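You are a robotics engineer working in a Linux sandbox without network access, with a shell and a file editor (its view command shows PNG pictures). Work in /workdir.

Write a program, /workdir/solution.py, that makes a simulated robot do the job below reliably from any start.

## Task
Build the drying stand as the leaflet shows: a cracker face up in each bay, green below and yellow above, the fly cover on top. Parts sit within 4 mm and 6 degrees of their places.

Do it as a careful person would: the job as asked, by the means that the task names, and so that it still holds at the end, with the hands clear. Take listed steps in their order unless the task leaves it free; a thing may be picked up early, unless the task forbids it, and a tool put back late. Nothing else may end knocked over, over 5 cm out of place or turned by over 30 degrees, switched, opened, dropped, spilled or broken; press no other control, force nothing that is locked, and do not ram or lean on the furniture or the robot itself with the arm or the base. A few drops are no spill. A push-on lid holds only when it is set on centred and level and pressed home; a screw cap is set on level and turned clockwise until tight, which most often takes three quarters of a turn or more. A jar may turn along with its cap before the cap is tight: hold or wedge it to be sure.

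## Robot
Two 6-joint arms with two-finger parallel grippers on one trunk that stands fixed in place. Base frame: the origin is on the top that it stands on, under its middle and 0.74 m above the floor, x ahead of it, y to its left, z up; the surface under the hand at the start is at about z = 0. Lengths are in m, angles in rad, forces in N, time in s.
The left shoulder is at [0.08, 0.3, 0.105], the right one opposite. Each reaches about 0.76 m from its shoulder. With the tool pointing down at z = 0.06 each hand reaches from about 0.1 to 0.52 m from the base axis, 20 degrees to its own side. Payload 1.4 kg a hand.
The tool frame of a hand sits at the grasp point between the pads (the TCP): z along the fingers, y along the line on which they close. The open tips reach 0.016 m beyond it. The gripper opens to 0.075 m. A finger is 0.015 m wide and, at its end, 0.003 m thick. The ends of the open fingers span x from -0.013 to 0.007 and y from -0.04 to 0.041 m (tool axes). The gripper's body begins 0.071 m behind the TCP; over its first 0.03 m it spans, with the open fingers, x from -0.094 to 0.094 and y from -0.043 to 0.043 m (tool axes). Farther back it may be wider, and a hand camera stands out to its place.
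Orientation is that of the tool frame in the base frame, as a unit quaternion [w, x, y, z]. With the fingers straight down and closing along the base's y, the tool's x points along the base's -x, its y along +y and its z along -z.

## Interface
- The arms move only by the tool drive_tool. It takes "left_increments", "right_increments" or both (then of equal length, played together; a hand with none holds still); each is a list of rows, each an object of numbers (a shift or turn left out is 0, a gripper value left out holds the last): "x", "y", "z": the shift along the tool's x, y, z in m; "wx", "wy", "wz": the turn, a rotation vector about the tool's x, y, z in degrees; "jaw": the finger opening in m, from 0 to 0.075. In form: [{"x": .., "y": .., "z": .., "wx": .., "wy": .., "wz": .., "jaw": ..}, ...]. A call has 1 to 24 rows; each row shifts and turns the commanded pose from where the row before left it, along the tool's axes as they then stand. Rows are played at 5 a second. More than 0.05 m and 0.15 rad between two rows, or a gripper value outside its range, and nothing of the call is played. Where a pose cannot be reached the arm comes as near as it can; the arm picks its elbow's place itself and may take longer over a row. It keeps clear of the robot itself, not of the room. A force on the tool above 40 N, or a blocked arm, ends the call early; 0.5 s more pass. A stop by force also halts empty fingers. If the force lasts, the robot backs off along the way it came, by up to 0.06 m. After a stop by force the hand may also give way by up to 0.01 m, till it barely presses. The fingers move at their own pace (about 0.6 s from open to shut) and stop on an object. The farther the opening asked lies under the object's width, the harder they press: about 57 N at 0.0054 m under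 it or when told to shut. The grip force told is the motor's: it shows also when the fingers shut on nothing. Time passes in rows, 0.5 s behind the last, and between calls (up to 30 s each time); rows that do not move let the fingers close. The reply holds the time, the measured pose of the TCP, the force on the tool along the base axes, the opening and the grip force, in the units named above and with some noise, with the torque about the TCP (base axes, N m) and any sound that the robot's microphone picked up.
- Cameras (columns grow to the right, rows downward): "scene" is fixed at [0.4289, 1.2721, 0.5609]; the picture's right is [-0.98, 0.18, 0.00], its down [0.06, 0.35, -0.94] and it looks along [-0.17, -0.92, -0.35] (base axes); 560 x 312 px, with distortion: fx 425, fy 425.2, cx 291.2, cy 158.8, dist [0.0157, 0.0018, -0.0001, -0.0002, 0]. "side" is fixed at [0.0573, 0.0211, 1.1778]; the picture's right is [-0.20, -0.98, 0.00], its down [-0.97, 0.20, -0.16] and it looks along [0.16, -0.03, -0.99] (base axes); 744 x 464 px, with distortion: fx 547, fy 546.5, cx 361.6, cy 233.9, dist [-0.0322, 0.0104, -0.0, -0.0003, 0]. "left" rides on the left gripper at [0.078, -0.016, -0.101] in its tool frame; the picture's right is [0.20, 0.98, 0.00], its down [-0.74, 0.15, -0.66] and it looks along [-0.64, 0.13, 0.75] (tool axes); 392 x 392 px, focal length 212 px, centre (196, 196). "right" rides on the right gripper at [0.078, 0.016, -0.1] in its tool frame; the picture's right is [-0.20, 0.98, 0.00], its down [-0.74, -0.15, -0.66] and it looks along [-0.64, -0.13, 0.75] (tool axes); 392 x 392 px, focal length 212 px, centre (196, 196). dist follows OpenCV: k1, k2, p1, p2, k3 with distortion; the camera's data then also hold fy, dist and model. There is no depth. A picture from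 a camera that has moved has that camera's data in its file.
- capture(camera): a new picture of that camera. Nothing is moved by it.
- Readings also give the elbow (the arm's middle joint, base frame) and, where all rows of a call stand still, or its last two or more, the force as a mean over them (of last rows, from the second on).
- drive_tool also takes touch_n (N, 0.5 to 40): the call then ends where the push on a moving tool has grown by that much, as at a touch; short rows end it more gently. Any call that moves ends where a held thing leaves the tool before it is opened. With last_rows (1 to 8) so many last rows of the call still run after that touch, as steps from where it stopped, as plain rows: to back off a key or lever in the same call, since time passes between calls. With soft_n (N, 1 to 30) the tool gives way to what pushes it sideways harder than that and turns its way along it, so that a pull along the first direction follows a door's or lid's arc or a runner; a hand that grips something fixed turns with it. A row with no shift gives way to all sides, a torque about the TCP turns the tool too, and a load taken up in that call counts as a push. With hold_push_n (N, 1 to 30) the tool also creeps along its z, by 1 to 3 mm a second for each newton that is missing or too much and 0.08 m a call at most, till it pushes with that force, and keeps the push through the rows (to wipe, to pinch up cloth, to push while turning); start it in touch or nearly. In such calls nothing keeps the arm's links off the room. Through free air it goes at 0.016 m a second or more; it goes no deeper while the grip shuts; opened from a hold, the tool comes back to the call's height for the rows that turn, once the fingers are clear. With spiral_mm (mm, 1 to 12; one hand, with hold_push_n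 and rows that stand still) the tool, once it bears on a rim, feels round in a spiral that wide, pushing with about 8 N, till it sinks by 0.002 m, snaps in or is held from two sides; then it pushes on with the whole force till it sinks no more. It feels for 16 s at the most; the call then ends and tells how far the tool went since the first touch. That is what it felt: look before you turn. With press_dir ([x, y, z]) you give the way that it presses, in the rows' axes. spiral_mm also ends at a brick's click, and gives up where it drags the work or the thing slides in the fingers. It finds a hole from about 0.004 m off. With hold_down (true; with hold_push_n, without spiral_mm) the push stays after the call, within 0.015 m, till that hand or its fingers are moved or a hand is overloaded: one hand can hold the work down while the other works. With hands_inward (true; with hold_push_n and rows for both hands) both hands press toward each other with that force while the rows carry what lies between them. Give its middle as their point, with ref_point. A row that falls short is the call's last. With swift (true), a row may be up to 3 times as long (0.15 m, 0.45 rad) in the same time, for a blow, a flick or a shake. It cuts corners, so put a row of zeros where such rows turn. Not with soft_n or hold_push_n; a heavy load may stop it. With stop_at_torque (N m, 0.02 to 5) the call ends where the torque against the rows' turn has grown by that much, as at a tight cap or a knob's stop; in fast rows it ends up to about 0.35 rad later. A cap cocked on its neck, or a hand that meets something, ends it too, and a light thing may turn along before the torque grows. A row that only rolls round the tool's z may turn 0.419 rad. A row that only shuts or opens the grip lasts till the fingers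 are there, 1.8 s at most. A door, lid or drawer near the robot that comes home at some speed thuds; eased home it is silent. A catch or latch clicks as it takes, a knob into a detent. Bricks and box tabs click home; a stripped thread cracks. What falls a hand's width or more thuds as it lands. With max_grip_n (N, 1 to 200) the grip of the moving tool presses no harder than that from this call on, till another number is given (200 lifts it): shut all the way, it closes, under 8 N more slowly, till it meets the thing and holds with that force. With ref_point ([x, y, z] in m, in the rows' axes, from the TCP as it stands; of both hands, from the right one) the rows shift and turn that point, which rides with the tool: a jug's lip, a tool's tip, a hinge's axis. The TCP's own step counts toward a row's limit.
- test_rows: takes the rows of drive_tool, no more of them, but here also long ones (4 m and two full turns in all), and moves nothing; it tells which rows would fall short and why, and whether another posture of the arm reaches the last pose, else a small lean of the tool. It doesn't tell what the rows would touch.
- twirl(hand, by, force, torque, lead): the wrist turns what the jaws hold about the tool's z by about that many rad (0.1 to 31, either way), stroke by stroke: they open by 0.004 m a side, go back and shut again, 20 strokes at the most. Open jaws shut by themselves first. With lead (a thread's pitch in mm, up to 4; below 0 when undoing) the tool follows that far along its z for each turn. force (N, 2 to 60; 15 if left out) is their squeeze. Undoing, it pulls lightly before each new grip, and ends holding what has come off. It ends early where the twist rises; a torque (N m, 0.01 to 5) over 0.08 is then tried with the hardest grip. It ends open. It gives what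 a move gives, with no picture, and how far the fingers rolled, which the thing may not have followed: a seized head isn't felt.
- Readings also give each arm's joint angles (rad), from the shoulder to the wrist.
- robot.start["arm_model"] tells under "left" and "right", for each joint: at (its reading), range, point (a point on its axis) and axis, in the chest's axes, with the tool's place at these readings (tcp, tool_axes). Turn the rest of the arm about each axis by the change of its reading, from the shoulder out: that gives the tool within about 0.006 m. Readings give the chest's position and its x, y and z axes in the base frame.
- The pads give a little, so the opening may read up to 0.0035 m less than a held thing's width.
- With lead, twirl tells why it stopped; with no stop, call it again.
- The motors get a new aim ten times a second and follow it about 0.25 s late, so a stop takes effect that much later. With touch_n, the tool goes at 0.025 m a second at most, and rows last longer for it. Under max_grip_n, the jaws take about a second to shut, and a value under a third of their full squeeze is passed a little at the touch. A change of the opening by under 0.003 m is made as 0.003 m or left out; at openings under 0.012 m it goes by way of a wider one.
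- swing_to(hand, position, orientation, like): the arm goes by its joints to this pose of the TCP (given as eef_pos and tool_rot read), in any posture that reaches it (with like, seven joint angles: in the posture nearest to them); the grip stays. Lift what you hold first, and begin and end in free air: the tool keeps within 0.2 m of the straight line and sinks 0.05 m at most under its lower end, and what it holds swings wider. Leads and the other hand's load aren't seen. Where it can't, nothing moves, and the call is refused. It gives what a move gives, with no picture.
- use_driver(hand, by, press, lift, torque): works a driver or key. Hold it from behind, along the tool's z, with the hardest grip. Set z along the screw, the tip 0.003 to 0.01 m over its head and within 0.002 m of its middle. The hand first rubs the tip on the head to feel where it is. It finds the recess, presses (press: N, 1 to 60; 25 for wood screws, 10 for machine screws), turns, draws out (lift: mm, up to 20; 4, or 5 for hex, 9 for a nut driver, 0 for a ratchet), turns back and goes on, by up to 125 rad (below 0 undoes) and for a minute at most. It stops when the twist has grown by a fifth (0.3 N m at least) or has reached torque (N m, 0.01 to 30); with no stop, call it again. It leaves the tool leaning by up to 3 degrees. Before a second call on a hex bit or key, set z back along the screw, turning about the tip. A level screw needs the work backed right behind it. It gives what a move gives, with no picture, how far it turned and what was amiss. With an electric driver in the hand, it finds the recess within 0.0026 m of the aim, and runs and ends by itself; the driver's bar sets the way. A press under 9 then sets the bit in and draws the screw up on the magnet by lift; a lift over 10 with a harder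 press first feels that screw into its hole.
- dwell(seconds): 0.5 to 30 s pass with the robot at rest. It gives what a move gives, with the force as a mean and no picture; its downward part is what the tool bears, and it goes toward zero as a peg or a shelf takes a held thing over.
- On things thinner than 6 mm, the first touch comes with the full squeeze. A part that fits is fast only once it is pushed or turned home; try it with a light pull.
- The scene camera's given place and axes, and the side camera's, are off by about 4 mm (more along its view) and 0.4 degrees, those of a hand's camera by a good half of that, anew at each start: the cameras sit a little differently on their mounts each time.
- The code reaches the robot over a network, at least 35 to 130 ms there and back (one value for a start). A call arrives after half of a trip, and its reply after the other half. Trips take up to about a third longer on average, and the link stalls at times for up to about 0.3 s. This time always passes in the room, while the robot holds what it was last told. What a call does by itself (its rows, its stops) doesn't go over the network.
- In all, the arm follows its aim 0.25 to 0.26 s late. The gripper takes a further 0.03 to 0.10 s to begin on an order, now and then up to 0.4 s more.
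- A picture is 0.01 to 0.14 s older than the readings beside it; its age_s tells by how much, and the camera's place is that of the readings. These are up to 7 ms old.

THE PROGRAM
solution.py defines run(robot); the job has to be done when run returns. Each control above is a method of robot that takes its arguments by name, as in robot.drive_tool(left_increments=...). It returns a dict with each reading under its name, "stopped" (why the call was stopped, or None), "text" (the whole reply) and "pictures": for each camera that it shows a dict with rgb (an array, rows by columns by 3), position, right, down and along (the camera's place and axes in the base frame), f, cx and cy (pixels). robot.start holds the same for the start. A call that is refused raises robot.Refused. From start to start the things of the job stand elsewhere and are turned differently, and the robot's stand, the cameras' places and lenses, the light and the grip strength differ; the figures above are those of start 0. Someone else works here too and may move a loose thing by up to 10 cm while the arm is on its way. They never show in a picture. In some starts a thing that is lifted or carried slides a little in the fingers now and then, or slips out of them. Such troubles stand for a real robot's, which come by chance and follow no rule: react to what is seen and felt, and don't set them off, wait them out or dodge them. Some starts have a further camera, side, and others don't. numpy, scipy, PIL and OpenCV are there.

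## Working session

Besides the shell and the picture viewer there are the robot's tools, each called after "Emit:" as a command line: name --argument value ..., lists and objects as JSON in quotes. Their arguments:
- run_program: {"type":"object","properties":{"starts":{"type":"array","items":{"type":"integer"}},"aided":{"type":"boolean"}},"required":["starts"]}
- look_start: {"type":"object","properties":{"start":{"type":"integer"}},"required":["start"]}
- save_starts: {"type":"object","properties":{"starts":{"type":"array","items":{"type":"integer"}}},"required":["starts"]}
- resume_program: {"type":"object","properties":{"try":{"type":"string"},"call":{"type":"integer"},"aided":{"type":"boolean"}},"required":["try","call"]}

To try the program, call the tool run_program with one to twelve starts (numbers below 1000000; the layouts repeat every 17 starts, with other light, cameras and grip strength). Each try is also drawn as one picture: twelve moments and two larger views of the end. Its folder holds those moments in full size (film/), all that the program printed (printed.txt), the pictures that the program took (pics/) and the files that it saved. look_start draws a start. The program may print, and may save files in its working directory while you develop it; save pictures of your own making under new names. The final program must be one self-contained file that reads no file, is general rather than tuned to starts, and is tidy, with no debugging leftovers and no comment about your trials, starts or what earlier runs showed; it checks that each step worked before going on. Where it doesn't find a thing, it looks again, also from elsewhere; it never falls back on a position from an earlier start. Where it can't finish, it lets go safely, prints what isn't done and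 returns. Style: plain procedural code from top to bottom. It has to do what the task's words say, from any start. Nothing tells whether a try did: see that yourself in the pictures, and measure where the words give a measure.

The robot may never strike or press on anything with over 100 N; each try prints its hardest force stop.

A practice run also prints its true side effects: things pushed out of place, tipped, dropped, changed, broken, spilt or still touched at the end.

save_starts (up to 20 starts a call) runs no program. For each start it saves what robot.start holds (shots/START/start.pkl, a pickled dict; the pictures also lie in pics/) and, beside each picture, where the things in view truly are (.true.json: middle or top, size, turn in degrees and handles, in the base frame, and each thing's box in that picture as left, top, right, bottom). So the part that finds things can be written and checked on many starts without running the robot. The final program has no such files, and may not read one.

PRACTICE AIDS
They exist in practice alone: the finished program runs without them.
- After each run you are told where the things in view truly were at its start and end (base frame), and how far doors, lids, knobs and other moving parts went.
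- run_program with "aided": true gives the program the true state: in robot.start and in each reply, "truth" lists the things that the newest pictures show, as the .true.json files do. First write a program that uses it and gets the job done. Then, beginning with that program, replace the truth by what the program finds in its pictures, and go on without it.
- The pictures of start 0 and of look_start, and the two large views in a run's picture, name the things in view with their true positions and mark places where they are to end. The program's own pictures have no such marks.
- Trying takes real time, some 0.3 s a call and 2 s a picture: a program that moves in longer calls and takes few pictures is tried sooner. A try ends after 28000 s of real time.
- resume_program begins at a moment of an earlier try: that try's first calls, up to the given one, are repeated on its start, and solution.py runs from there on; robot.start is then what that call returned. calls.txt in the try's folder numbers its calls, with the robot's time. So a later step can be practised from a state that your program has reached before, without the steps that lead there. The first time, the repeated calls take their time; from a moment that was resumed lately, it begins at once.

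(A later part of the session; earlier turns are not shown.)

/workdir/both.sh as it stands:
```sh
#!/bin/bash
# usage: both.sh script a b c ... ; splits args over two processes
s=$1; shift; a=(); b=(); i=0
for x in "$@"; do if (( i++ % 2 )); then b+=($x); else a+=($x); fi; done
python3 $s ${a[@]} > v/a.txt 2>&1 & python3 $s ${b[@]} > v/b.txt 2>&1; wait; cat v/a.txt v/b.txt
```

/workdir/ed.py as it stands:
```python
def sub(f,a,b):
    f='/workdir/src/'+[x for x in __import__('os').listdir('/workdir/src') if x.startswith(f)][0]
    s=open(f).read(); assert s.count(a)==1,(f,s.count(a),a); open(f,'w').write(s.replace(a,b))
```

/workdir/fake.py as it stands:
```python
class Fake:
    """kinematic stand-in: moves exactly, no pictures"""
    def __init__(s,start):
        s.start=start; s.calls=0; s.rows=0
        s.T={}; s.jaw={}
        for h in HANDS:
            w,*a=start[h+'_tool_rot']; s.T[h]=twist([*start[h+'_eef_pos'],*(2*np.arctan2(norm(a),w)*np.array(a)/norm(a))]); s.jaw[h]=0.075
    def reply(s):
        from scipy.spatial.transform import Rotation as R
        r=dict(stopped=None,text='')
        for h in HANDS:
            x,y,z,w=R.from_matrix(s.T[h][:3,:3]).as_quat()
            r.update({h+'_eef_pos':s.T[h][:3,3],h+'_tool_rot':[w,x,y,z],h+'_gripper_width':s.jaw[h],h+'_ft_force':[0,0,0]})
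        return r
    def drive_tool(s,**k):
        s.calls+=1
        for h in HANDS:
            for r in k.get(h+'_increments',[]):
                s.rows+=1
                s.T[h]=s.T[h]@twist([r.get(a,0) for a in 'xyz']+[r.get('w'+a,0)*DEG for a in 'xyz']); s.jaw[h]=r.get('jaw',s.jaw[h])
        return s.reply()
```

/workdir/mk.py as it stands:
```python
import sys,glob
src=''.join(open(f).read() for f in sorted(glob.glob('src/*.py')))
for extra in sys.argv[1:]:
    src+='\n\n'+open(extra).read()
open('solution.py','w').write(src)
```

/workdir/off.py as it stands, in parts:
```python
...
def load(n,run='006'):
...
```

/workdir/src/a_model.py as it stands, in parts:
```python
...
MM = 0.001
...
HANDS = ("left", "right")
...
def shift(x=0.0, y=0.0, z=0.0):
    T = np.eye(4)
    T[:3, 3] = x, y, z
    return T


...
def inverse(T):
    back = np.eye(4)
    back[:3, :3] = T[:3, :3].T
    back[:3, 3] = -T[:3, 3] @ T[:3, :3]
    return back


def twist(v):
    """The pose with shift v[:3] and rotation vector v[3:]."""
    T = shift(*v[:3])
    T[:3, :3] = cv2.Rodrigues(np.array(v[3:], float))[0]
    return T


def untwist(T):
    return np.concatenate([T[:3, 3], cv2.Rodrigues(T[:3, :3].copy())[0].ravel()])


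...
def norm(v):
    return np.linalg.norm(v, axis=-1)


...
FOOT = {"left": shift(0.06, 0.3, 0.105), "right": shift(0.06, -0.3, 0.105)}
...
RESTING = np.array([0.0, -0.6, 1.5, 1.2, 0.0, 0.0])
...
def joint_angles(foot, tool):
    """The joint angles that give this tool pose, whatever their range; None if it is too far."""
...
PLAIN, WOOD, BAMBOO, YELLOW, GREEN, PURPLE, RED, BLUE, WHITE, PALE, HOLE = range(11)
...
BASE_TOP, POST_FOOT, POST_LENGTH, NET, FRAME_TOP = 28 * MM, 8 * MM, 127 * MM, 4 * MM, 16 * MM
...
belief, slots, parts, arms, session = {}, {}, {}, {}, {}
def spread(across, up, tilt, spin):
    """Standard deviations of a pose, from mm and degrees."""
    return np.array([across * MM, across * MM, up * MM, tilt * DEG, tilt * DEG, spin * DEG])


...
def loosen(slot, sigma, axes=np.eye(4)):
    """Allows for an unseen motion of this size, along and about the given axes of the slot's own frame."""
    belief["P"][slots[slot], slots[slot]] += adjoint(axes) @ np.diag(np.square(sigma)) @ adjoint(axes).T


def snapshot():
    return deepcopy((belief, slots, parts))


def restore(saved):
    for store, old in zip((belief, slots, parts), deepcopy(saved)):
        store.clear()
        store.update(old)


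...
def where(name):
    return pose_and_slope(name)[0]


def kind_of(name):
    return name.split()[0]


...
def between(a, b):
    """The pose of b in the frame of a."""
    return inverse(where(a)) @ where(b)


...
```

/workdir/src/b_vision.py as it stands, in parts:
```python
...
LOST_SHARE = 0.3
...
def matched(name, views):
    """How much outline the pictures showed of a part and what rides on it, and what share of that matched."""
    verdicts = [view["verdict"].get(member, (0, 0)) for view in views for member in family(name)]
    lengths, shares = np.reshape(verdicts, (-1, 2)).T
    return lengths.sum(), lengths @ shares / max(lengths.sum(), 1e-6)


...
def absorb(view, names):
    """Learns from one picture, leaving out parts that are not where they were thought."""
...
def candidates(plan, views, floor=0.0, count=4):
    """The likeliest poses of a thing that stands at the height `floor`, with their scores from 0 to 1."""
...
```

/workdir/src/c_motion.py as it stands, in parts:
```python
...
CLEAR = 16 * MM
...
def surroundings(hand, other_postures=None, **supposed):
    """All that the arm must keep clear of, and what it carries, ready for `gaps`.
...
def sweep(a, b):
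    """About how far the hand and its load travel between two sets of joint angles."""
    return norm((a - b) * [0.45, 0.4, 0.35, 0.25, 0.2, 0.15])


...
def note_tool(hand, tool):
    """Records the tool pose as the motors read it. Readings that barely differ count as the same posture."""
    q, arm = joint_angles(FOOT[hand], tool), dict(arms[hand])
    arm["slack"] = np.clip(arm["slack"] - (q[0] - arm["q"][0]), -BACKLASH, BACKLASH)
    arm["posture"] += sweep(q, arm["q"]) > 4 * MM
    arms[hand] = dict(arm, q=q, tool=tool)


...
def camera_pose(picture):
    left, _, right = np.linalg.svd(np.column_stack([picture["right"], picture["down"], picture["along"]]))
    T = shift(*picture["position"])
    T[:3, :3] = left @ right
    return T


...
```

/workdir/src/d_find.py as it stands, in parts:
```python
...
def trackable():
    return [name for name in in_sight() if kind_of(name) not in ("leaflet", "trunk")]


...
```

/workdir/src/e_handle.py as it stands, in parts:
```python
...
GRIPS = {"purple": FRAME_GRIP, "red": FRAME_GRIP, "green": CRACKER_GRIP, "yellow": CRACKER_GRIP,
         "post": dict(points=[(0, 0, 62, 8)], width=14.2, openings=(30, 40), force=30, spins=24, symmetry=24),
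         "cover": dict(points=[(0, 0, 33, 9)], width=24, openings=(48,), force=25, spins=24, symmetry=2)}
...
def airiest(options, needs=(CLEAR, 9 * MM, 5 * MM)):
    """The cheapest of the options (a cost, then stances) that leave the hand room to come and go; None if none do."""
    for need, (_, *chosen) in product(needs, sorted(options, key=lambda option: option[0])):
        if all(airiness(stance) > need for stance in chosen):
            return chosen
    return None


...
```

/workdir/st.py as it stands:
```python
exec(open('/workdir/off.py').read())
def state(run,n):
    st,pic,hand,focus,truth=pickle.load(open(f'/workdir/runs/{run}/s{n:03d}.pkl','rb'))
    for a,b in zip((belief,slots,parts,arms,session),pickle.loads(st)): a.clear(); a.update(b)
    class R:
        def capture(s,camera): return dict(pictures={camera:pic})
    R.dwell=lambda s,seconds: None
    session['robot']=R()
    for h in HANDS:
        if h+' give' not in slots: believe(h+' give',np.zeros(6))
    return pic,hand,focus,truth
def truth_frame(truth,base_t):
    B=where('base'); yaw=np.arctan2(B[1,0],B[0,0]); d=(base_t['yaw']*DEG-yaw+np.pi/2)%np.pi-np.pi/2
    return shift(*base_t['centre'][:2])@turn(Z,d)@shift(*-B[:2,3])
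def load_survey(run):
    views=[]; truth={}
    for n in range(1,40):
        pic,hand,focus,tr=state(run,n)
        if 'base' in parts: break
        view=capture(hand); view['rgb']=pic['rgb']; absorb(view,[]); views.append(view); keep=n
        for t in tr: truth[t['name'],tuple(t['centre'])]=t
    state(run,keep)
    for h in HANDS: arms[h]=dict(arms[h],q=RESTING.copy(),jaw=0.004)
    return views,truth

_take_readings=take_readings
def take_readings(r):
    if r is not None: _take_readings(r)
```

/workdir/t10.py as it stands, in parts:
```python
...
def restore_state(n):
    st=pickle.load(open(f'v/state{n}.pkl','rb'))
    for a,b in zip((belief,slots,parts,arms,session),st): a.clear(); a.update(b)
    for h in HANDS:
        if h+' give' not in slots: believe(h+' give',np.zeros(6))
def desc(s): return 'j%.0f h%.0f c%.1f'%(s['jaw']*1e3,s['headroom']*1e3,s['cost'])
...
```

```bash
cd /workdir && cat > t41.py <<'E'
exec(open('st.py').read())
for n in (7,8,9,10,11,12):
    pic,hand,focus,truth=state('015_start49',n)
    T=camera_pose(pic)@inverse(parts['camera '+hand]['anchor'])
    print(n,hand,(untwist(inverse(arms[hand]['tool'])@T)*[1e3,1e3,1e3,57,57,57]).round(2),arms[hand]['q'].round(3),joint_angles(FOOT[hand],T).round(3),pic.get('age_s'))
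E
python3 t41.py; sed -n 27,46p runs/015_start49/calls.txt | cut -c1-150
```

```text
7 left [-0.56  0.59 -0.06  0.04  0.07 -0.08] [ 0.493 -0.797  2.295  1.404 -0.296  1.887] [ 0.482 -0.793  2.294  1.405 -0.3    1.875] 0.082
8 right [ 1.54  0.07  1.14 -0.17  0.2   0.13] [ 0.197  0.3    1.599  1.196  1.194 -1.793] [ 0.193  0.301  1.596  1.193  1.198 -1.797] 0.102
9 right [ 1.74 -0.37  1.   -0.17  0.13  0.04] [ 0.296 -0.093  1.901  1.288  1.199 -1.623] [ 0.29  -0.091  1.897  1.284  1.201 -1.632] 0.095
10 right [ 1.2   0.35  0.74 -0.16  0.24 -0.02] [ 1.203 -0.091  1.696  1.308  0.714 -1.79 ] [ 1.199 -0.091  1.697  1.306  0.718 -1.794] 0.093
11 right [ 0.89  0.74  0.31 -0.16 -0.01 -0.12] [ 0.204  0.302  1.309  1.396 -0.807  1.689] [ 0.207  0.302  1.307  1.392 -0.806  1.693] 0.07
12 right [ 0.17  1.17  0.29 -0.21  0.12 -0.04] [-0.193 -0.3    1.697  1.409 -0.102  1.61 ] [-0.194 -0.299  1.697  1.404 -0.105  1.608] 0.084
27 52.6 s drive_tool
28 52.7 s capture
29 54.0 s dwell
30 54.0 s capture
31 55.3 s dwell
32 55.4 s capture
33 56.7 s dwell
34 56.8 s capture
35 58.1 s dwell
36 60.1 s drive_tool
37 60.2 s capture
38 61.5 s dwell
39 61.5 s capture
40 62.8 s dwell
41 62.9 s capture
42 64.2 s dwell
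43 64.3 s capture
44 65.5 s dwell
45 68.6 s drive_tool
46 68.7 s capture
```

```bash
cd /workdir && cat > t41.py <<'E'
exec(open('st.py').read())
np.set_printoptions(suppress=True,linewidth=150)
for run in ('49','50','51','46','39'):
  D={h:[] for h in HANDS}
  for n in range(1,270,2):
    pic,hand,focus,truth=state('015_start'+run,n)
    T=camera_pose(pic)@inverse(parts['camera '+hand]['anchor']); A=arms[hand]['tool']
    d=untwist(inverse(A)@T); D[hand].append(np.concatenate([d*[1e3,1e3,1e3,57,57,57],A[:3,:3]@d[:3]*1e3,A[:3,:3]@d[3:]*57]))
  for h in HANDS: d=np.array(D[h]); print(run,h[0],'mean',d.mean(0).round(2),'\n     sd  ',d.std(0).round(2))
E
python3 t41.py; python3 - <<'E'
import pickle,glob
d=pickle.load(open(sorted(glob.glob('/workdir/shots/*/start.pkl'))[0],'rb'))
print(d['left_eef_pos'],d['left_tool_rot'],{k:v for k,v in d['pictures']['left'].items() if k!='rgb'})
E
```

```text
49 l mean [ 0.02  0.41  0.77  0.03  0.17  0.01  0.17 -0.98  0.22 -0.1  -0.09  0.01] 
     sd   [0.46 0.76 0.45 0.1  0.07 0.1  0.49 0.58 0.34 0.1  0.1  0.12]
49 r mean [ 0.29  0.07  0.25 -0.09  0.05 -0.01  0.27 -0.24 -0.04 -0.03 -0.04  0.01] 
     sd   [0.56 0.43 0.21 0.08 0.1  0.06 0.41 0.49 0.4  0.11 0.09 0.08]
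50 l mean [ 0.   -0.43 -0.04  0.12 -0.01  0.02 -0.41 -0.11  0.06 -0.    0.07 -0.04] 
     sd   [0.24 0.27 0.18 0.07 0.05 0.05 0.29 0.23 0.18 0.07 0.09 0.08]
50 r mean [-0.04  0.09 -0.02  0.04 -0.1  -0.   -0.03  0.21  0.26  0.06 -0.02  0.  ] 
     sd   [0.36 0.28 0.2  0.06 0.05 0.05 0.24 0.21 0.23 0.08 0.06 0.07]
51 l mean [ 0.23 -0.41  0.18  0.06 -0.11 -0.04  0.31  0.16  0.03 -0.05  0.07  0.03] 
     sd   [0.35 0.37 0.21 0.07 0.07 0.05 0.38 0.45 0.29 0.1  0.08 0.07]
51 r mean [ 0.19 -0.03  0.3  -0.04 -0.03  0.1  -0.07  0.5   0.4  -0.04  0.1  -0.06] 
     sd   [0.65 0.35 0.29 0.08 0.06 0.06 0.3  0.38 0.32 0.07 0.05 0.06]
46 l mean [-0.41  0.15 -0.12  0.07  0.03  0.02 -0.19 -0.25  0.14  0.04  0.03  0.01] 
     sd   [0.3  0.31 0.27 0.06 0.06 0.05 0.39 0.3  0.33 0.06 0.06 0.08]
46 r mean [-0.24  0.29  0.01  0.05  0.    0.01 -0.14  0.19  0.19  0.04  0.01  0.01] 
     sd   [0.3  0.29 0.23 0.05 0.07 0.05 0.38 0.31 0.19 0.06 0.07 0.06]
39 l mean [ 0.15 -0.19  0.27 -0.04 -0.05  0.03 -0.17 -0.42  0.08  0.06 -0.04  0.  ] 
     sd   [0.29 0.27 0.3  0.05 0.06 0.03 0.25 0.3  0.14 0.04 0.05 0.06]
39 r mean [ 0.07  0.25 -0.02 -0.01 -0.03  0.04  0.08 -0.01  0.14  0.    0.   -0.03] 
     sd   [0.28 0.19 0.21 0.05 0.05 0.04 0.28 0.23 0.26 0.05 0.05 0.05]
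[0.3936, 0.2963, 0.1114] [-0.019, 0.0, 1.0, -0.003] {'position': array([0.3191, 0.2808, 0.2154]), 'right': array([-0.2046,  0.9789,  0.0038]), 'down': array([0.7627, 0.1569, 0.6273]), 'along': array([ 0.6135,  0.1312, -0.7787]), 'f': 211.9, 'cx': 196.0, 'cy': 196.0, 'age_s': 0.026}
```

```bash
cd /workdir && cat > t41.py <<'E'
exec(open('st.py').read())
np.set_printoptions(suppress=True,linewidth=150)
for run,rng in (('49',range(112,140)),('46',range(150,172))):
  for n in rng:
    pic,hand,focus,truth=state('015_start'+run,n)
    T=camera_pose(pic)@inverse(parts['camera '+hand]['anchor']); A=arms[hand]['tool']
    d=untwist(inverse(A)@T); print(run,n,hand[0],focus,(A[:3,:3]@d[:3]*1e3).round(2),(A[:3,:3]@d[3:]*57).round(2),(A[:3,3]*1e3).round(0))
E
python3 t41.py
```

```text
49 112 r purple [-0.03 -0.44 -0.42] [-0.17  0.07  0.01] [ 373. -149.  120.]
49 113 l purple [ 0.64 -1.18  0.53] [-0.04 -0.2   0.1 ] [248. -91. 174.]
49 114 r purple [ 0.18 -0.35 -0.32] [-0.11  0.06  0.01] [ 373. -149.  112.]
49 115 l purple [ 0.55 -1.18  0.33] [-0.05 -0.2   0.11] [248. -91. 174.]
49 116 r purple [ 0.31 -0.64 -0.46] [-0.14  0.07  0.09] [ 372. -148.  106.]
49 117 l purple [ 0.54 -1.27  0.42] [-0.04 -0.2   0.1 ] [248. -91. 174.]
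49 118 r purple [ 0.4  -1.02 -0.69] [-0.14  0.04 -0.01] [ 373. -149.   97.]
49 119 l purple [ 0.53 -1.26  0.4 ] [-0.03 -0.2   0.1 ] [248. -91. 174.]
49 120 r purple [ 0.44 -0.63 -0.41] [-0.13  0.09  0.02] [ 373. -148.   89.]
49 121 l purple [ 0.54 -1.25  0.28] [-0.06 -0.16  0.19] [248. -91. 174.]
49 122 r purple [ 0.08 -1.09 -0.3 ] [-0.18  0.02  0.02] [ 372. -147.   82.]
49 123 l purple [ 0.53 -1.22  0.46] [-0.04 -0.17  0.19] [248. -91. 174.]
49 124 r purple [ 0.13 -0.89 -0.64] [-0.12  0.13  0.02] [ 371. -148.  180.]
49 125 l purple [ 0.39 -1.22  0.13] [-0.15 -0.25  0.09] [ 276. -148.  167.]
49 126 r purple [-0.38 -0.18 -0.07] [0.05 0.06 0.04] [ 306. -175.  177.]
49 127 r green 0 [-0.74 -0.08 -0.45] [-0.18 -0.03  0.15] [ 51. 134.  83.]
49 128 r green 0 [-0.16 -0.09 -0.5 ] [-0.24 -0.04  0.07] [ 55. 137.  62.]
49 129 r green 0 [-0.31 -0.07 -0.48] [-0.23  0.04  0.05] [ 56. 136.  49.]
49 130 r green 0 [-0.45 -0.08 -0.7 ] [-0.22 -0.06  0.1 ] [ 56. 137.  37.]
49 131 r green 0 [-0.26 -0.09 -0.64] [-0.17  0.01  0.08] [ 58. 133.  85.]
49 132 l green 0 [ 0.09 -0.53 -0.3 ] [-0.09 -0.   -0.02] [211. -75. 182.]
49 133 r green 0 [ 0.52 -0.39 -0.24] [ 0.1  -0.19  0.15] [ 329. -219.  125.]
49 134 l green 0 [-0.06 -0.52 -0.14] [-0.13  0.07 -0.07] [211. -75. 182.]
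49 135 r green 0 [ 0.54 -0.41  0.02] [ 0.07 -0.21  0.07] [ 330. -218.  104.]
49 136 l green 0 [ 0.02 -0.57 -0.24] [-0.14  0.08 -0.1 ] [211. -75. 182.]
49 137 r green 0 [ 0.73 -0.73  0.74] [ 0.11 -0.31 -0.01] [ 330. -217.   96.]
49 138 l green 0 [ 0.01 -0.48 -0.14] [-0.14  0.08 -0.1 ] [211. -76. 182.]
49 139 r green 0 [ 0.51 -0.27  0.25] [-0.   -0.25 -0.01] [ 329. -217.   87.]
46 150 l green 0 [-0.14 -0.65  0.12] [ 0.1   0.03 -0.07] [ 351. -115.  106.]
46 151 r green 0 [0.18 0.44 0.24] [0.01 0.05 0.05] [ 372. -220.  144.]
46 152 l green 0 [-0.39 -0.8   0.67] [ 0.07  0.08 -0.04] [ 351. -114.   99.]
46 153 r green 0 [0.46 0.55 0.14] [0.02 0.07 0.04] [ 372. -220.  144.]
46 154 l green 0 [-0.03 -0.57  0.36] [-0.    0.09 -0.12] [ 350. -116.   89.]
46 155 r green 0 [0.52 0.45 0.33] [0.1  0.13 0.16] [ 372. -220.  144.]
46 156 l green 0 [ 1.19 -0.78  0.  ] [-0.05 -0.03  0.04] [ 350. -117.   84.]
46 157 r green 0 [0.48 0.48 0.34] [0.07 0.07 0.1 ] [ 372. -220.  144.]
46 158 l green 0 [-0.33 -0.71  0.17] [ 0.1   0.14 -0.04] [ 350. -116.  132.]
46 159 l green 2 [-0.47  0.22  0.55] [ 0.07  0.01 -0.05] [400. 273.  72.]
46 160 l green 2 [-0.27  0.15  0.64] [-0.01  0.06 -0.08] [406. 276.  54.]
46 161 l green 2 [-0.07  0.22  0.42] [ 0.06 -0.01 -0.05] [404. 275.  40.]
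46 162 l green 2 [-0.58  0.39  0.78] [ 0.01 -0.06 -0.1 ] [405. 274.  28.]
46 163 l green 2 [-0.6   0.16  0.77] [ 0.11 -0.06 -0.04] [403. 275.  76.]
46 164 r green 2 [0.6  0.11 0.13] [-0.01  0.06  0.01] [220. -76. 143.]
46 165 l green 2 [0.1  0.02 0.15] [ 0.02  0.09 -0.07] [346. -43. 124.]
46 166 r green 2 [0.48 0.21 0.21] [ 0.01  0.05 -0.02] [220. -76. 143.]
46 167 l green 2 [ 0.14 -0.21  0.35] [ 0.    0.14 -0.04] [346. -44. 104.]
46 168 r green 2 [0.57 0.2  0.09] [ 0.    0.06 -0.02] [220. -76. 143.]
46 169 l green 2 [-0.01 -0.37  0.59] [ 0.05  0.13 -0.03] [347. -44.  97.]
46 170 r green 2 [0.57 0.2  0.19] [-0.    0.06 -0.02] [220. -76. 142.]
46 171 l green 2 [ 0.08 -0.25  0.35] [ 0.04  0.09 -0.07] [347. -44.  88.]
```

```bash
cd /workdir && python3 - <<'E'
from ed import sub
sub('c','''        note_tool(hand, twist([*reply[hand + "_eef_pos"], *rotation]))''','''        note_tool(hand, twist([*reply[hand + "_eef_pos"], *rotation]) @ twist(arms[hand]["bias"]))''')
sub('c','''    """Takes a picture once the hand has come to rest."""
''','''    """Takes a picture once the hand has come to rest, and learns how the readings differ from the camera's place."""
''')
sub('c','''        if norm(earlier[:3, 3] - arms[hand]["tool"][:3, 3]) < 2 * MM:
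            break
''','''        difference = untwist(inverse(earlier) @ arms[hand]["tool"])
        if norm(difference[:3]) < 2.5 * MM:
            arms[hand]["bias"] = arms[hand]["bias"] + 0.6 * difference
            break
''')
sub('c','''dict(q=np.zeros(6), slack=0.0, posture=0)''','''dict(q=np.zeros(6), bias=np.zeros(6), slack=0.0, posture=0)''')
E
sed -i "s/        if h+' give' not in slots: believe(h+' give',np.zeros(6))/&\n        arms[h].setdefault('bias',np.zeros(6))/" st.py t10.py
cat > t42.py <<'E'
exec(open('st.py').read())
import glob,re
for run in sys.argv[1:]:
    N=len(glob.glob(f'runs/{run}/s*.pkl')); out=[]
    for n in list(range(N-34,N+1,1)):
        pic,hand,focus,truth=state(run,n)
        if focus!='cover': continue
        v=capture(hand); s=snapshot(); r=[]
        for old in (1,0):
            restore(s); w=dict(v,neutral=np.ones_like(v['neutral'])) if old else v
            loosen('cover',spread(1,0,0,.3)); absorb(w,trackable()); r.append(w['verdict'].get('cover',(0,0))[1])
        if abs(r[0]-r[1])>0.04: out.append('%d:%.2f>%.2f'%(n,*r))
    print(run,' '.join(out))
E
./both.sh t42.py 015_start25 015_start40 015_start43 015_start46 015_start47 015_start48 015_start50 015_start51 015_start39 015_start42 015_start45 015_start49
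```

```text
015_start25 295:0.35>0.12 296:0.78>0.06 297:0.38>0.02
015_start43 
015_start47 
015_start50 
015_start39 
015_start45 
015_start40 
015_start46 
015_start48 
015_start51 
015_start42 
015_start49 256:0.56>0.61
```

```bash
cd /workdir && grep -nE '^.{121,}$' src/*.py | cut -c1-200; python3 mk.py && python3 - <<'E'
import ast,re
s=open('solution.py').read(); t=ast.parse(s)
names=set()
for n in t.body:
    if isinstance(n,ast.FunctionDef): names.add(n.name)
    if isinstance(n,ast.Assign): names|={x.id for tt in n.targets for x in ast.walk(tt) if isinstance(x,ast.Name)}
    if isinstance(n,(ast.Import,ast.ImportFrom)): names|={a.asname or a.name for a in n.names}
print([n for n in names if len(re.findall(r'\b%s\b'%n,s))<2])
for f in t.body:
    if isinstance(f,ast.FunctionDef):
        st={x.id for x in ast.walk(f) if isinstance(x,ast.Name) and isinstance(x.ctx,ast.Store)}|{a.arg for a in f.args.args}
        ld={x.id for x in ast.walk(f) if isinstance(x,ast.Name) and isinstance(x.ctx,ast.Load)}
        if st-ld-{'_'}: print(f.name,'unused',st-ld-{'_'})
        if st&names: print(f.name,'shadows',st&names)
E
```

```text
src/b_vision.py:120:            block = np.column_stack([edges[:, :3], px, normal, np.minimum(length, 4) / 4, norm(seen), tags, edges[:, 3]])
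src/b_vision.py:274:            parts[name]["doubt"] = (parts[name]["doubt"] + length * (share < LOST_SHARE)) * (name in absent and share < 0.6)
src/b_vision.py:362:    floor = np.stack(np.meshgrid(np.arange(0.1, 0.72, 0.005), np.arange(0.0, 0.8, 0.005), [0], indexing="ij"), -1)[:, :, 0]
src/e_handle.py:5:FRAME_GRIP = dict(points=[(0, 42.25, 6, 0), (0, -42.25, 6, 0)], width=7.5, openings=(26,), force=40, spins=2, symmetry=2)
src/e_handle.py:91:    around, grasp, count = surroundings(hand, [RESTING], **{name: pose}), between(name, hand), GRIPS[kind_of(name)]["symmetry"]
src/e_handle.py:94:    chosen = airiest([(stance["cost"] + 0.3 * sweep(stance["q"], arms[hand]["q"]), stance) for stance in options if stance],
src/e_handle.py:110:    spots, taken = spots[np.argsort(norm(spots[:, :2] - near[:2]) - 6 * room + 9 * (room < 0.01))[:sum(room >= 0.01)]], []
src/f_job.py:6:    """Whether a part sits in its seat. Those that nothing centres are held to less, if strict, for the cameras' sake."""
['BASE_TOP', 'POST_LENGTH', 'run']
first_hits shadows {'leave'}
fit shadows {'matched'}
find_clutter shadows {'layers'}
best_pair shadows {'leave', 'take'}
plan_move shadows {'take'}
```

```bash
cd /workdir && python3 - <<'E'
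from ed import sub
sub('a','''BASE_TOP, POST_FOOT, POST_LENGTH, NET, FRAME_TOP = 28 * MM, 8 * MM, 127 * MM, 4 * MM, 16 * MM''','''POST_FOOT, NET, FRAME_TOP = 8 * MM, 4 * MM, 16 * MM''')
sub('b','''                enter, leave = np.where(slant < 0, cross, -9).max(1), np.where(slant > 0, cross, 9).min(1)
                hit = (0 < enter) & (enter < leave) & (enter < depth[near])''','''                enter, emerge = np.where(slant < 0, cross, -9).max(1), np.where(slant > 0, cross, 9).min(1)
                hit = (0 < enter) & (enter < emerge) & (enter < depth[near])''')
sub('b','''            block = np.column_stack([edges[:, :3], px, normal, np.minimum(length, 4) / 4, norm(seen), tags, edges[:, 3]])
''','''            weight = np.minimum(length, 4) / 4
            block = np.column_stack([edges[:, :3], px, normal, weight, norm(seen), tags, edges[:, 3]])
''')
sub('b','''    matched = edges["weight"] * (sure > 0.3)''','''    found = edges["weight"] * (sure > 0.3)''')
sub('b','''        shown = np.maximum(edges["weight"] * telling, matched)[own] + 1e-9
        share = matched[own].sum() / shown.sum()''','''        shown = np.maximum(edges["weight"] * telling, found)[own] + 1e-9
        share = found[own].sum() / shown.sum()''')
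sub('b','''(matched[own] @ ends + 3)''','''(found[own] @ ends + 3)''')
sub('b','''            parts[name]["doubt"] = (parts[name]["doubt"] + length * (share < LOST_SHARE)) * (name in absent and share < 0.6)
''','''            parts[name]["doubt"] += length * (share < LOST_SHARE)
            parts[name]["doubt"] *= name in absent and share < 0.6
''')
sub('b','''    floor = np.stack(np.meshgrid(np.arange(0.1, 0.72, 0.005), np.arange(0.0, 0.8, 0.005), [0], indexing="ij"), -1)[:, :, 0]
    layers = [seen_at(views, [GREEN, PURPLE, BLUE], floor + [0, 0, z]) for z in levels]
    agreeing = gaussian_filter([values * (count > 0.1) for values, count in layers], (1, 1.5, 1.5), mode="nearest")''','''    floor = level_grid(np.arange(0.1, 0.72, 0.005), np.arange(0.0, 0.8, 0.005), 0)
    slices = [seen_at(views, [GREEN, PURPLE, BLUE], floor + [0, 0, z]) for z in levels]
    agreeing = gaussian_filter([values * (count > 0.1) for values, count in slices], (1, 1.5, 1.5), mode="nearest")''')
sub('b','''    points = np.stack(np.meshgrid(xs, ys, [floor + height * MM], indexing="ij"), -1)[:, :, 0]
    maps = []
''','''    points, maps = level_grid(xs, ys, height * MM), []
''')
sub('b','''def candidates(plan, views, floor=0.0, count=4):
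    """The likeliest poses of a thing that stands at the height `floor`, with their scores from 0 to 1."""''','''def candidates(plan, views, count):
    """The likeliest poses of a thing that lies on the top, with their scores from 0 to 1."""''')
sub('b','''shift(xs[i], ys[j], floor) @''','''shift(xs[i], ys[j]) @''')
sub('b','''def seen_at(views, colours, points):''','''def level_grid(xs, ys, z):
    return np.stack(np.meshgrid(xs, ys, [z], indexing="ij"), -1)[:, :, 0]


def seen_at(views, colours, points):''')
sub('b','''    "leaflet": (45, [0], [([RED], [(24, y + 10 * side, 0, side) for y in (-25, -177) for side in (-1, 1)]
                          + [(24, y + 10 * side, 0, side) for y in (-25, -177) for side in (-1, 1)])]),''','''    "leaflet": (45, [0], [([RED], [(24, y + 10 * side, 0, side) for y in (-25, -177) for side in (-1, 1)])]),''')
sub('e','''FRAME_GRIP = dict(points=[(0, 42.25, 6, 0), (0, -42.25, 6, 0)], width=7.5, openings=(26,), force=40, spins=2, symmetry=2)''','''RAILS = [(0, 42.25, 6, 0), (0, -42.25, 6, 0)]
FRAME_GRIP = dict(points=RAILS, width=7.5, openings=(26,), force=40, spins=2, symmetry=2)''')
sub('e','''    return airiest([(take["cost"] + leave["cost"] + 0.3 * sweep(take["q"], leave["q"]), take, leave)
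                    for take in takes for leave in leaves if take["hold"] == leave["hold"]])''','''    return airiest([(first["cost"] + last["cost"] + 0.3 * sweep(first["q"], last["q"]), first, last)
                    for first in takes for last in leaves if first["hold"] == last["hold"]])''')
sub('e','''    around, grasp, count = surroundings(hand, [RESTING], **{name: pose}), between(name, hand), GRIPS[kind_of(name)]["symmetry"]
''','''    around, grasp = surroundings(hand, [RESTING], **{name: pose}), between(name, hand)
    count = GRIPS[kind_of(name)]["symmetry"]
''')
sub('e','''    chosen = airiest([(stance["cost"] + 0.3 * sweep(stance["q"], arms[hand]["q"]), stance) for stance in options if stance],
                     (CLEAR - 2 * MM, 7 * MM, 3 * MM))''','''    rated = [(stance["cost"] + 0.3 * sweep(stance["q"], arms[hand]["q"]), stance) for stance in options if stance]
    chosen = airiest(rated, (CLEAR - 2 * MM, 7 * MM, 3 * MM))''')
sub('e','''    spots, taken = spots[np.argsort(norm(spots[:, :2] - near[:2]) - 6 * room + 9 * (room < 0.01))[:sum(room >= 0.01)]], []
''','''    order = np.argsort(norm(spots[:, :2] - near[:2]) - 6 * room)
    spots, taken = spots[order[room[order] >= 0.01]], []
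''')
sub('e','''        own = [take for take in takes if take["name"] == name]''','''        own = [stance for stance in takes if stance["name"] == name]''')
sub('f','''    """Whether a part sits in its seat. Those that nothing centres are held to less, if strict, for the cameras' sake."""''','''    """Whether a part sits in its seat; if strict, with a margin for parts that the seat does not centre."""''')
E
grep -nE '^.{121,}$' src/*.py | cut -c1-200; grep -n "candidates(" src/*.py | cut -c1-140; cat t9.py; python3 mk.py dbg.py && python3 -c "import solution"
```

```text
src/b_vision.py:335:def candidates(plan, views, count):
src/d_find.py:101:    for score, pose in candidates(PLANS[kind], views, count=8 if kind in CRACKERS else 3):
src/d_find.py:115:    found = [(*candidates(PLANS["base"], [view], count=1)[0], view) for view in views]
src/d_find.py:125:    score, leaflet = candidates(PLANS["leaflet"], views, count=1)[0]
exec(open('st.py').read())
for run in sys.argv[1:]:
    n=int(run.split('start')[1])
    if run.startswith('006'):
        views,tr=load(n)
        for v in views: absorb(v,[])
    else:
        views,tr=load_survey(run); tr={(KIND[k[0]],k[1]):v for k,v in tr.items() if k[0] in KIND}
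    session['failures']=[]
    t=time.time()
    survey=lambda s: views if s==0 else []
    print('==',n,find_everything(),round(time.time()-t,1))
    print(errors(tr))
    pickle.dump((belief,slots,parts,arms,{k:v for k,v in session.items() if k!='robot'}),open(f'v/state{n}.pkl','wb'))
```

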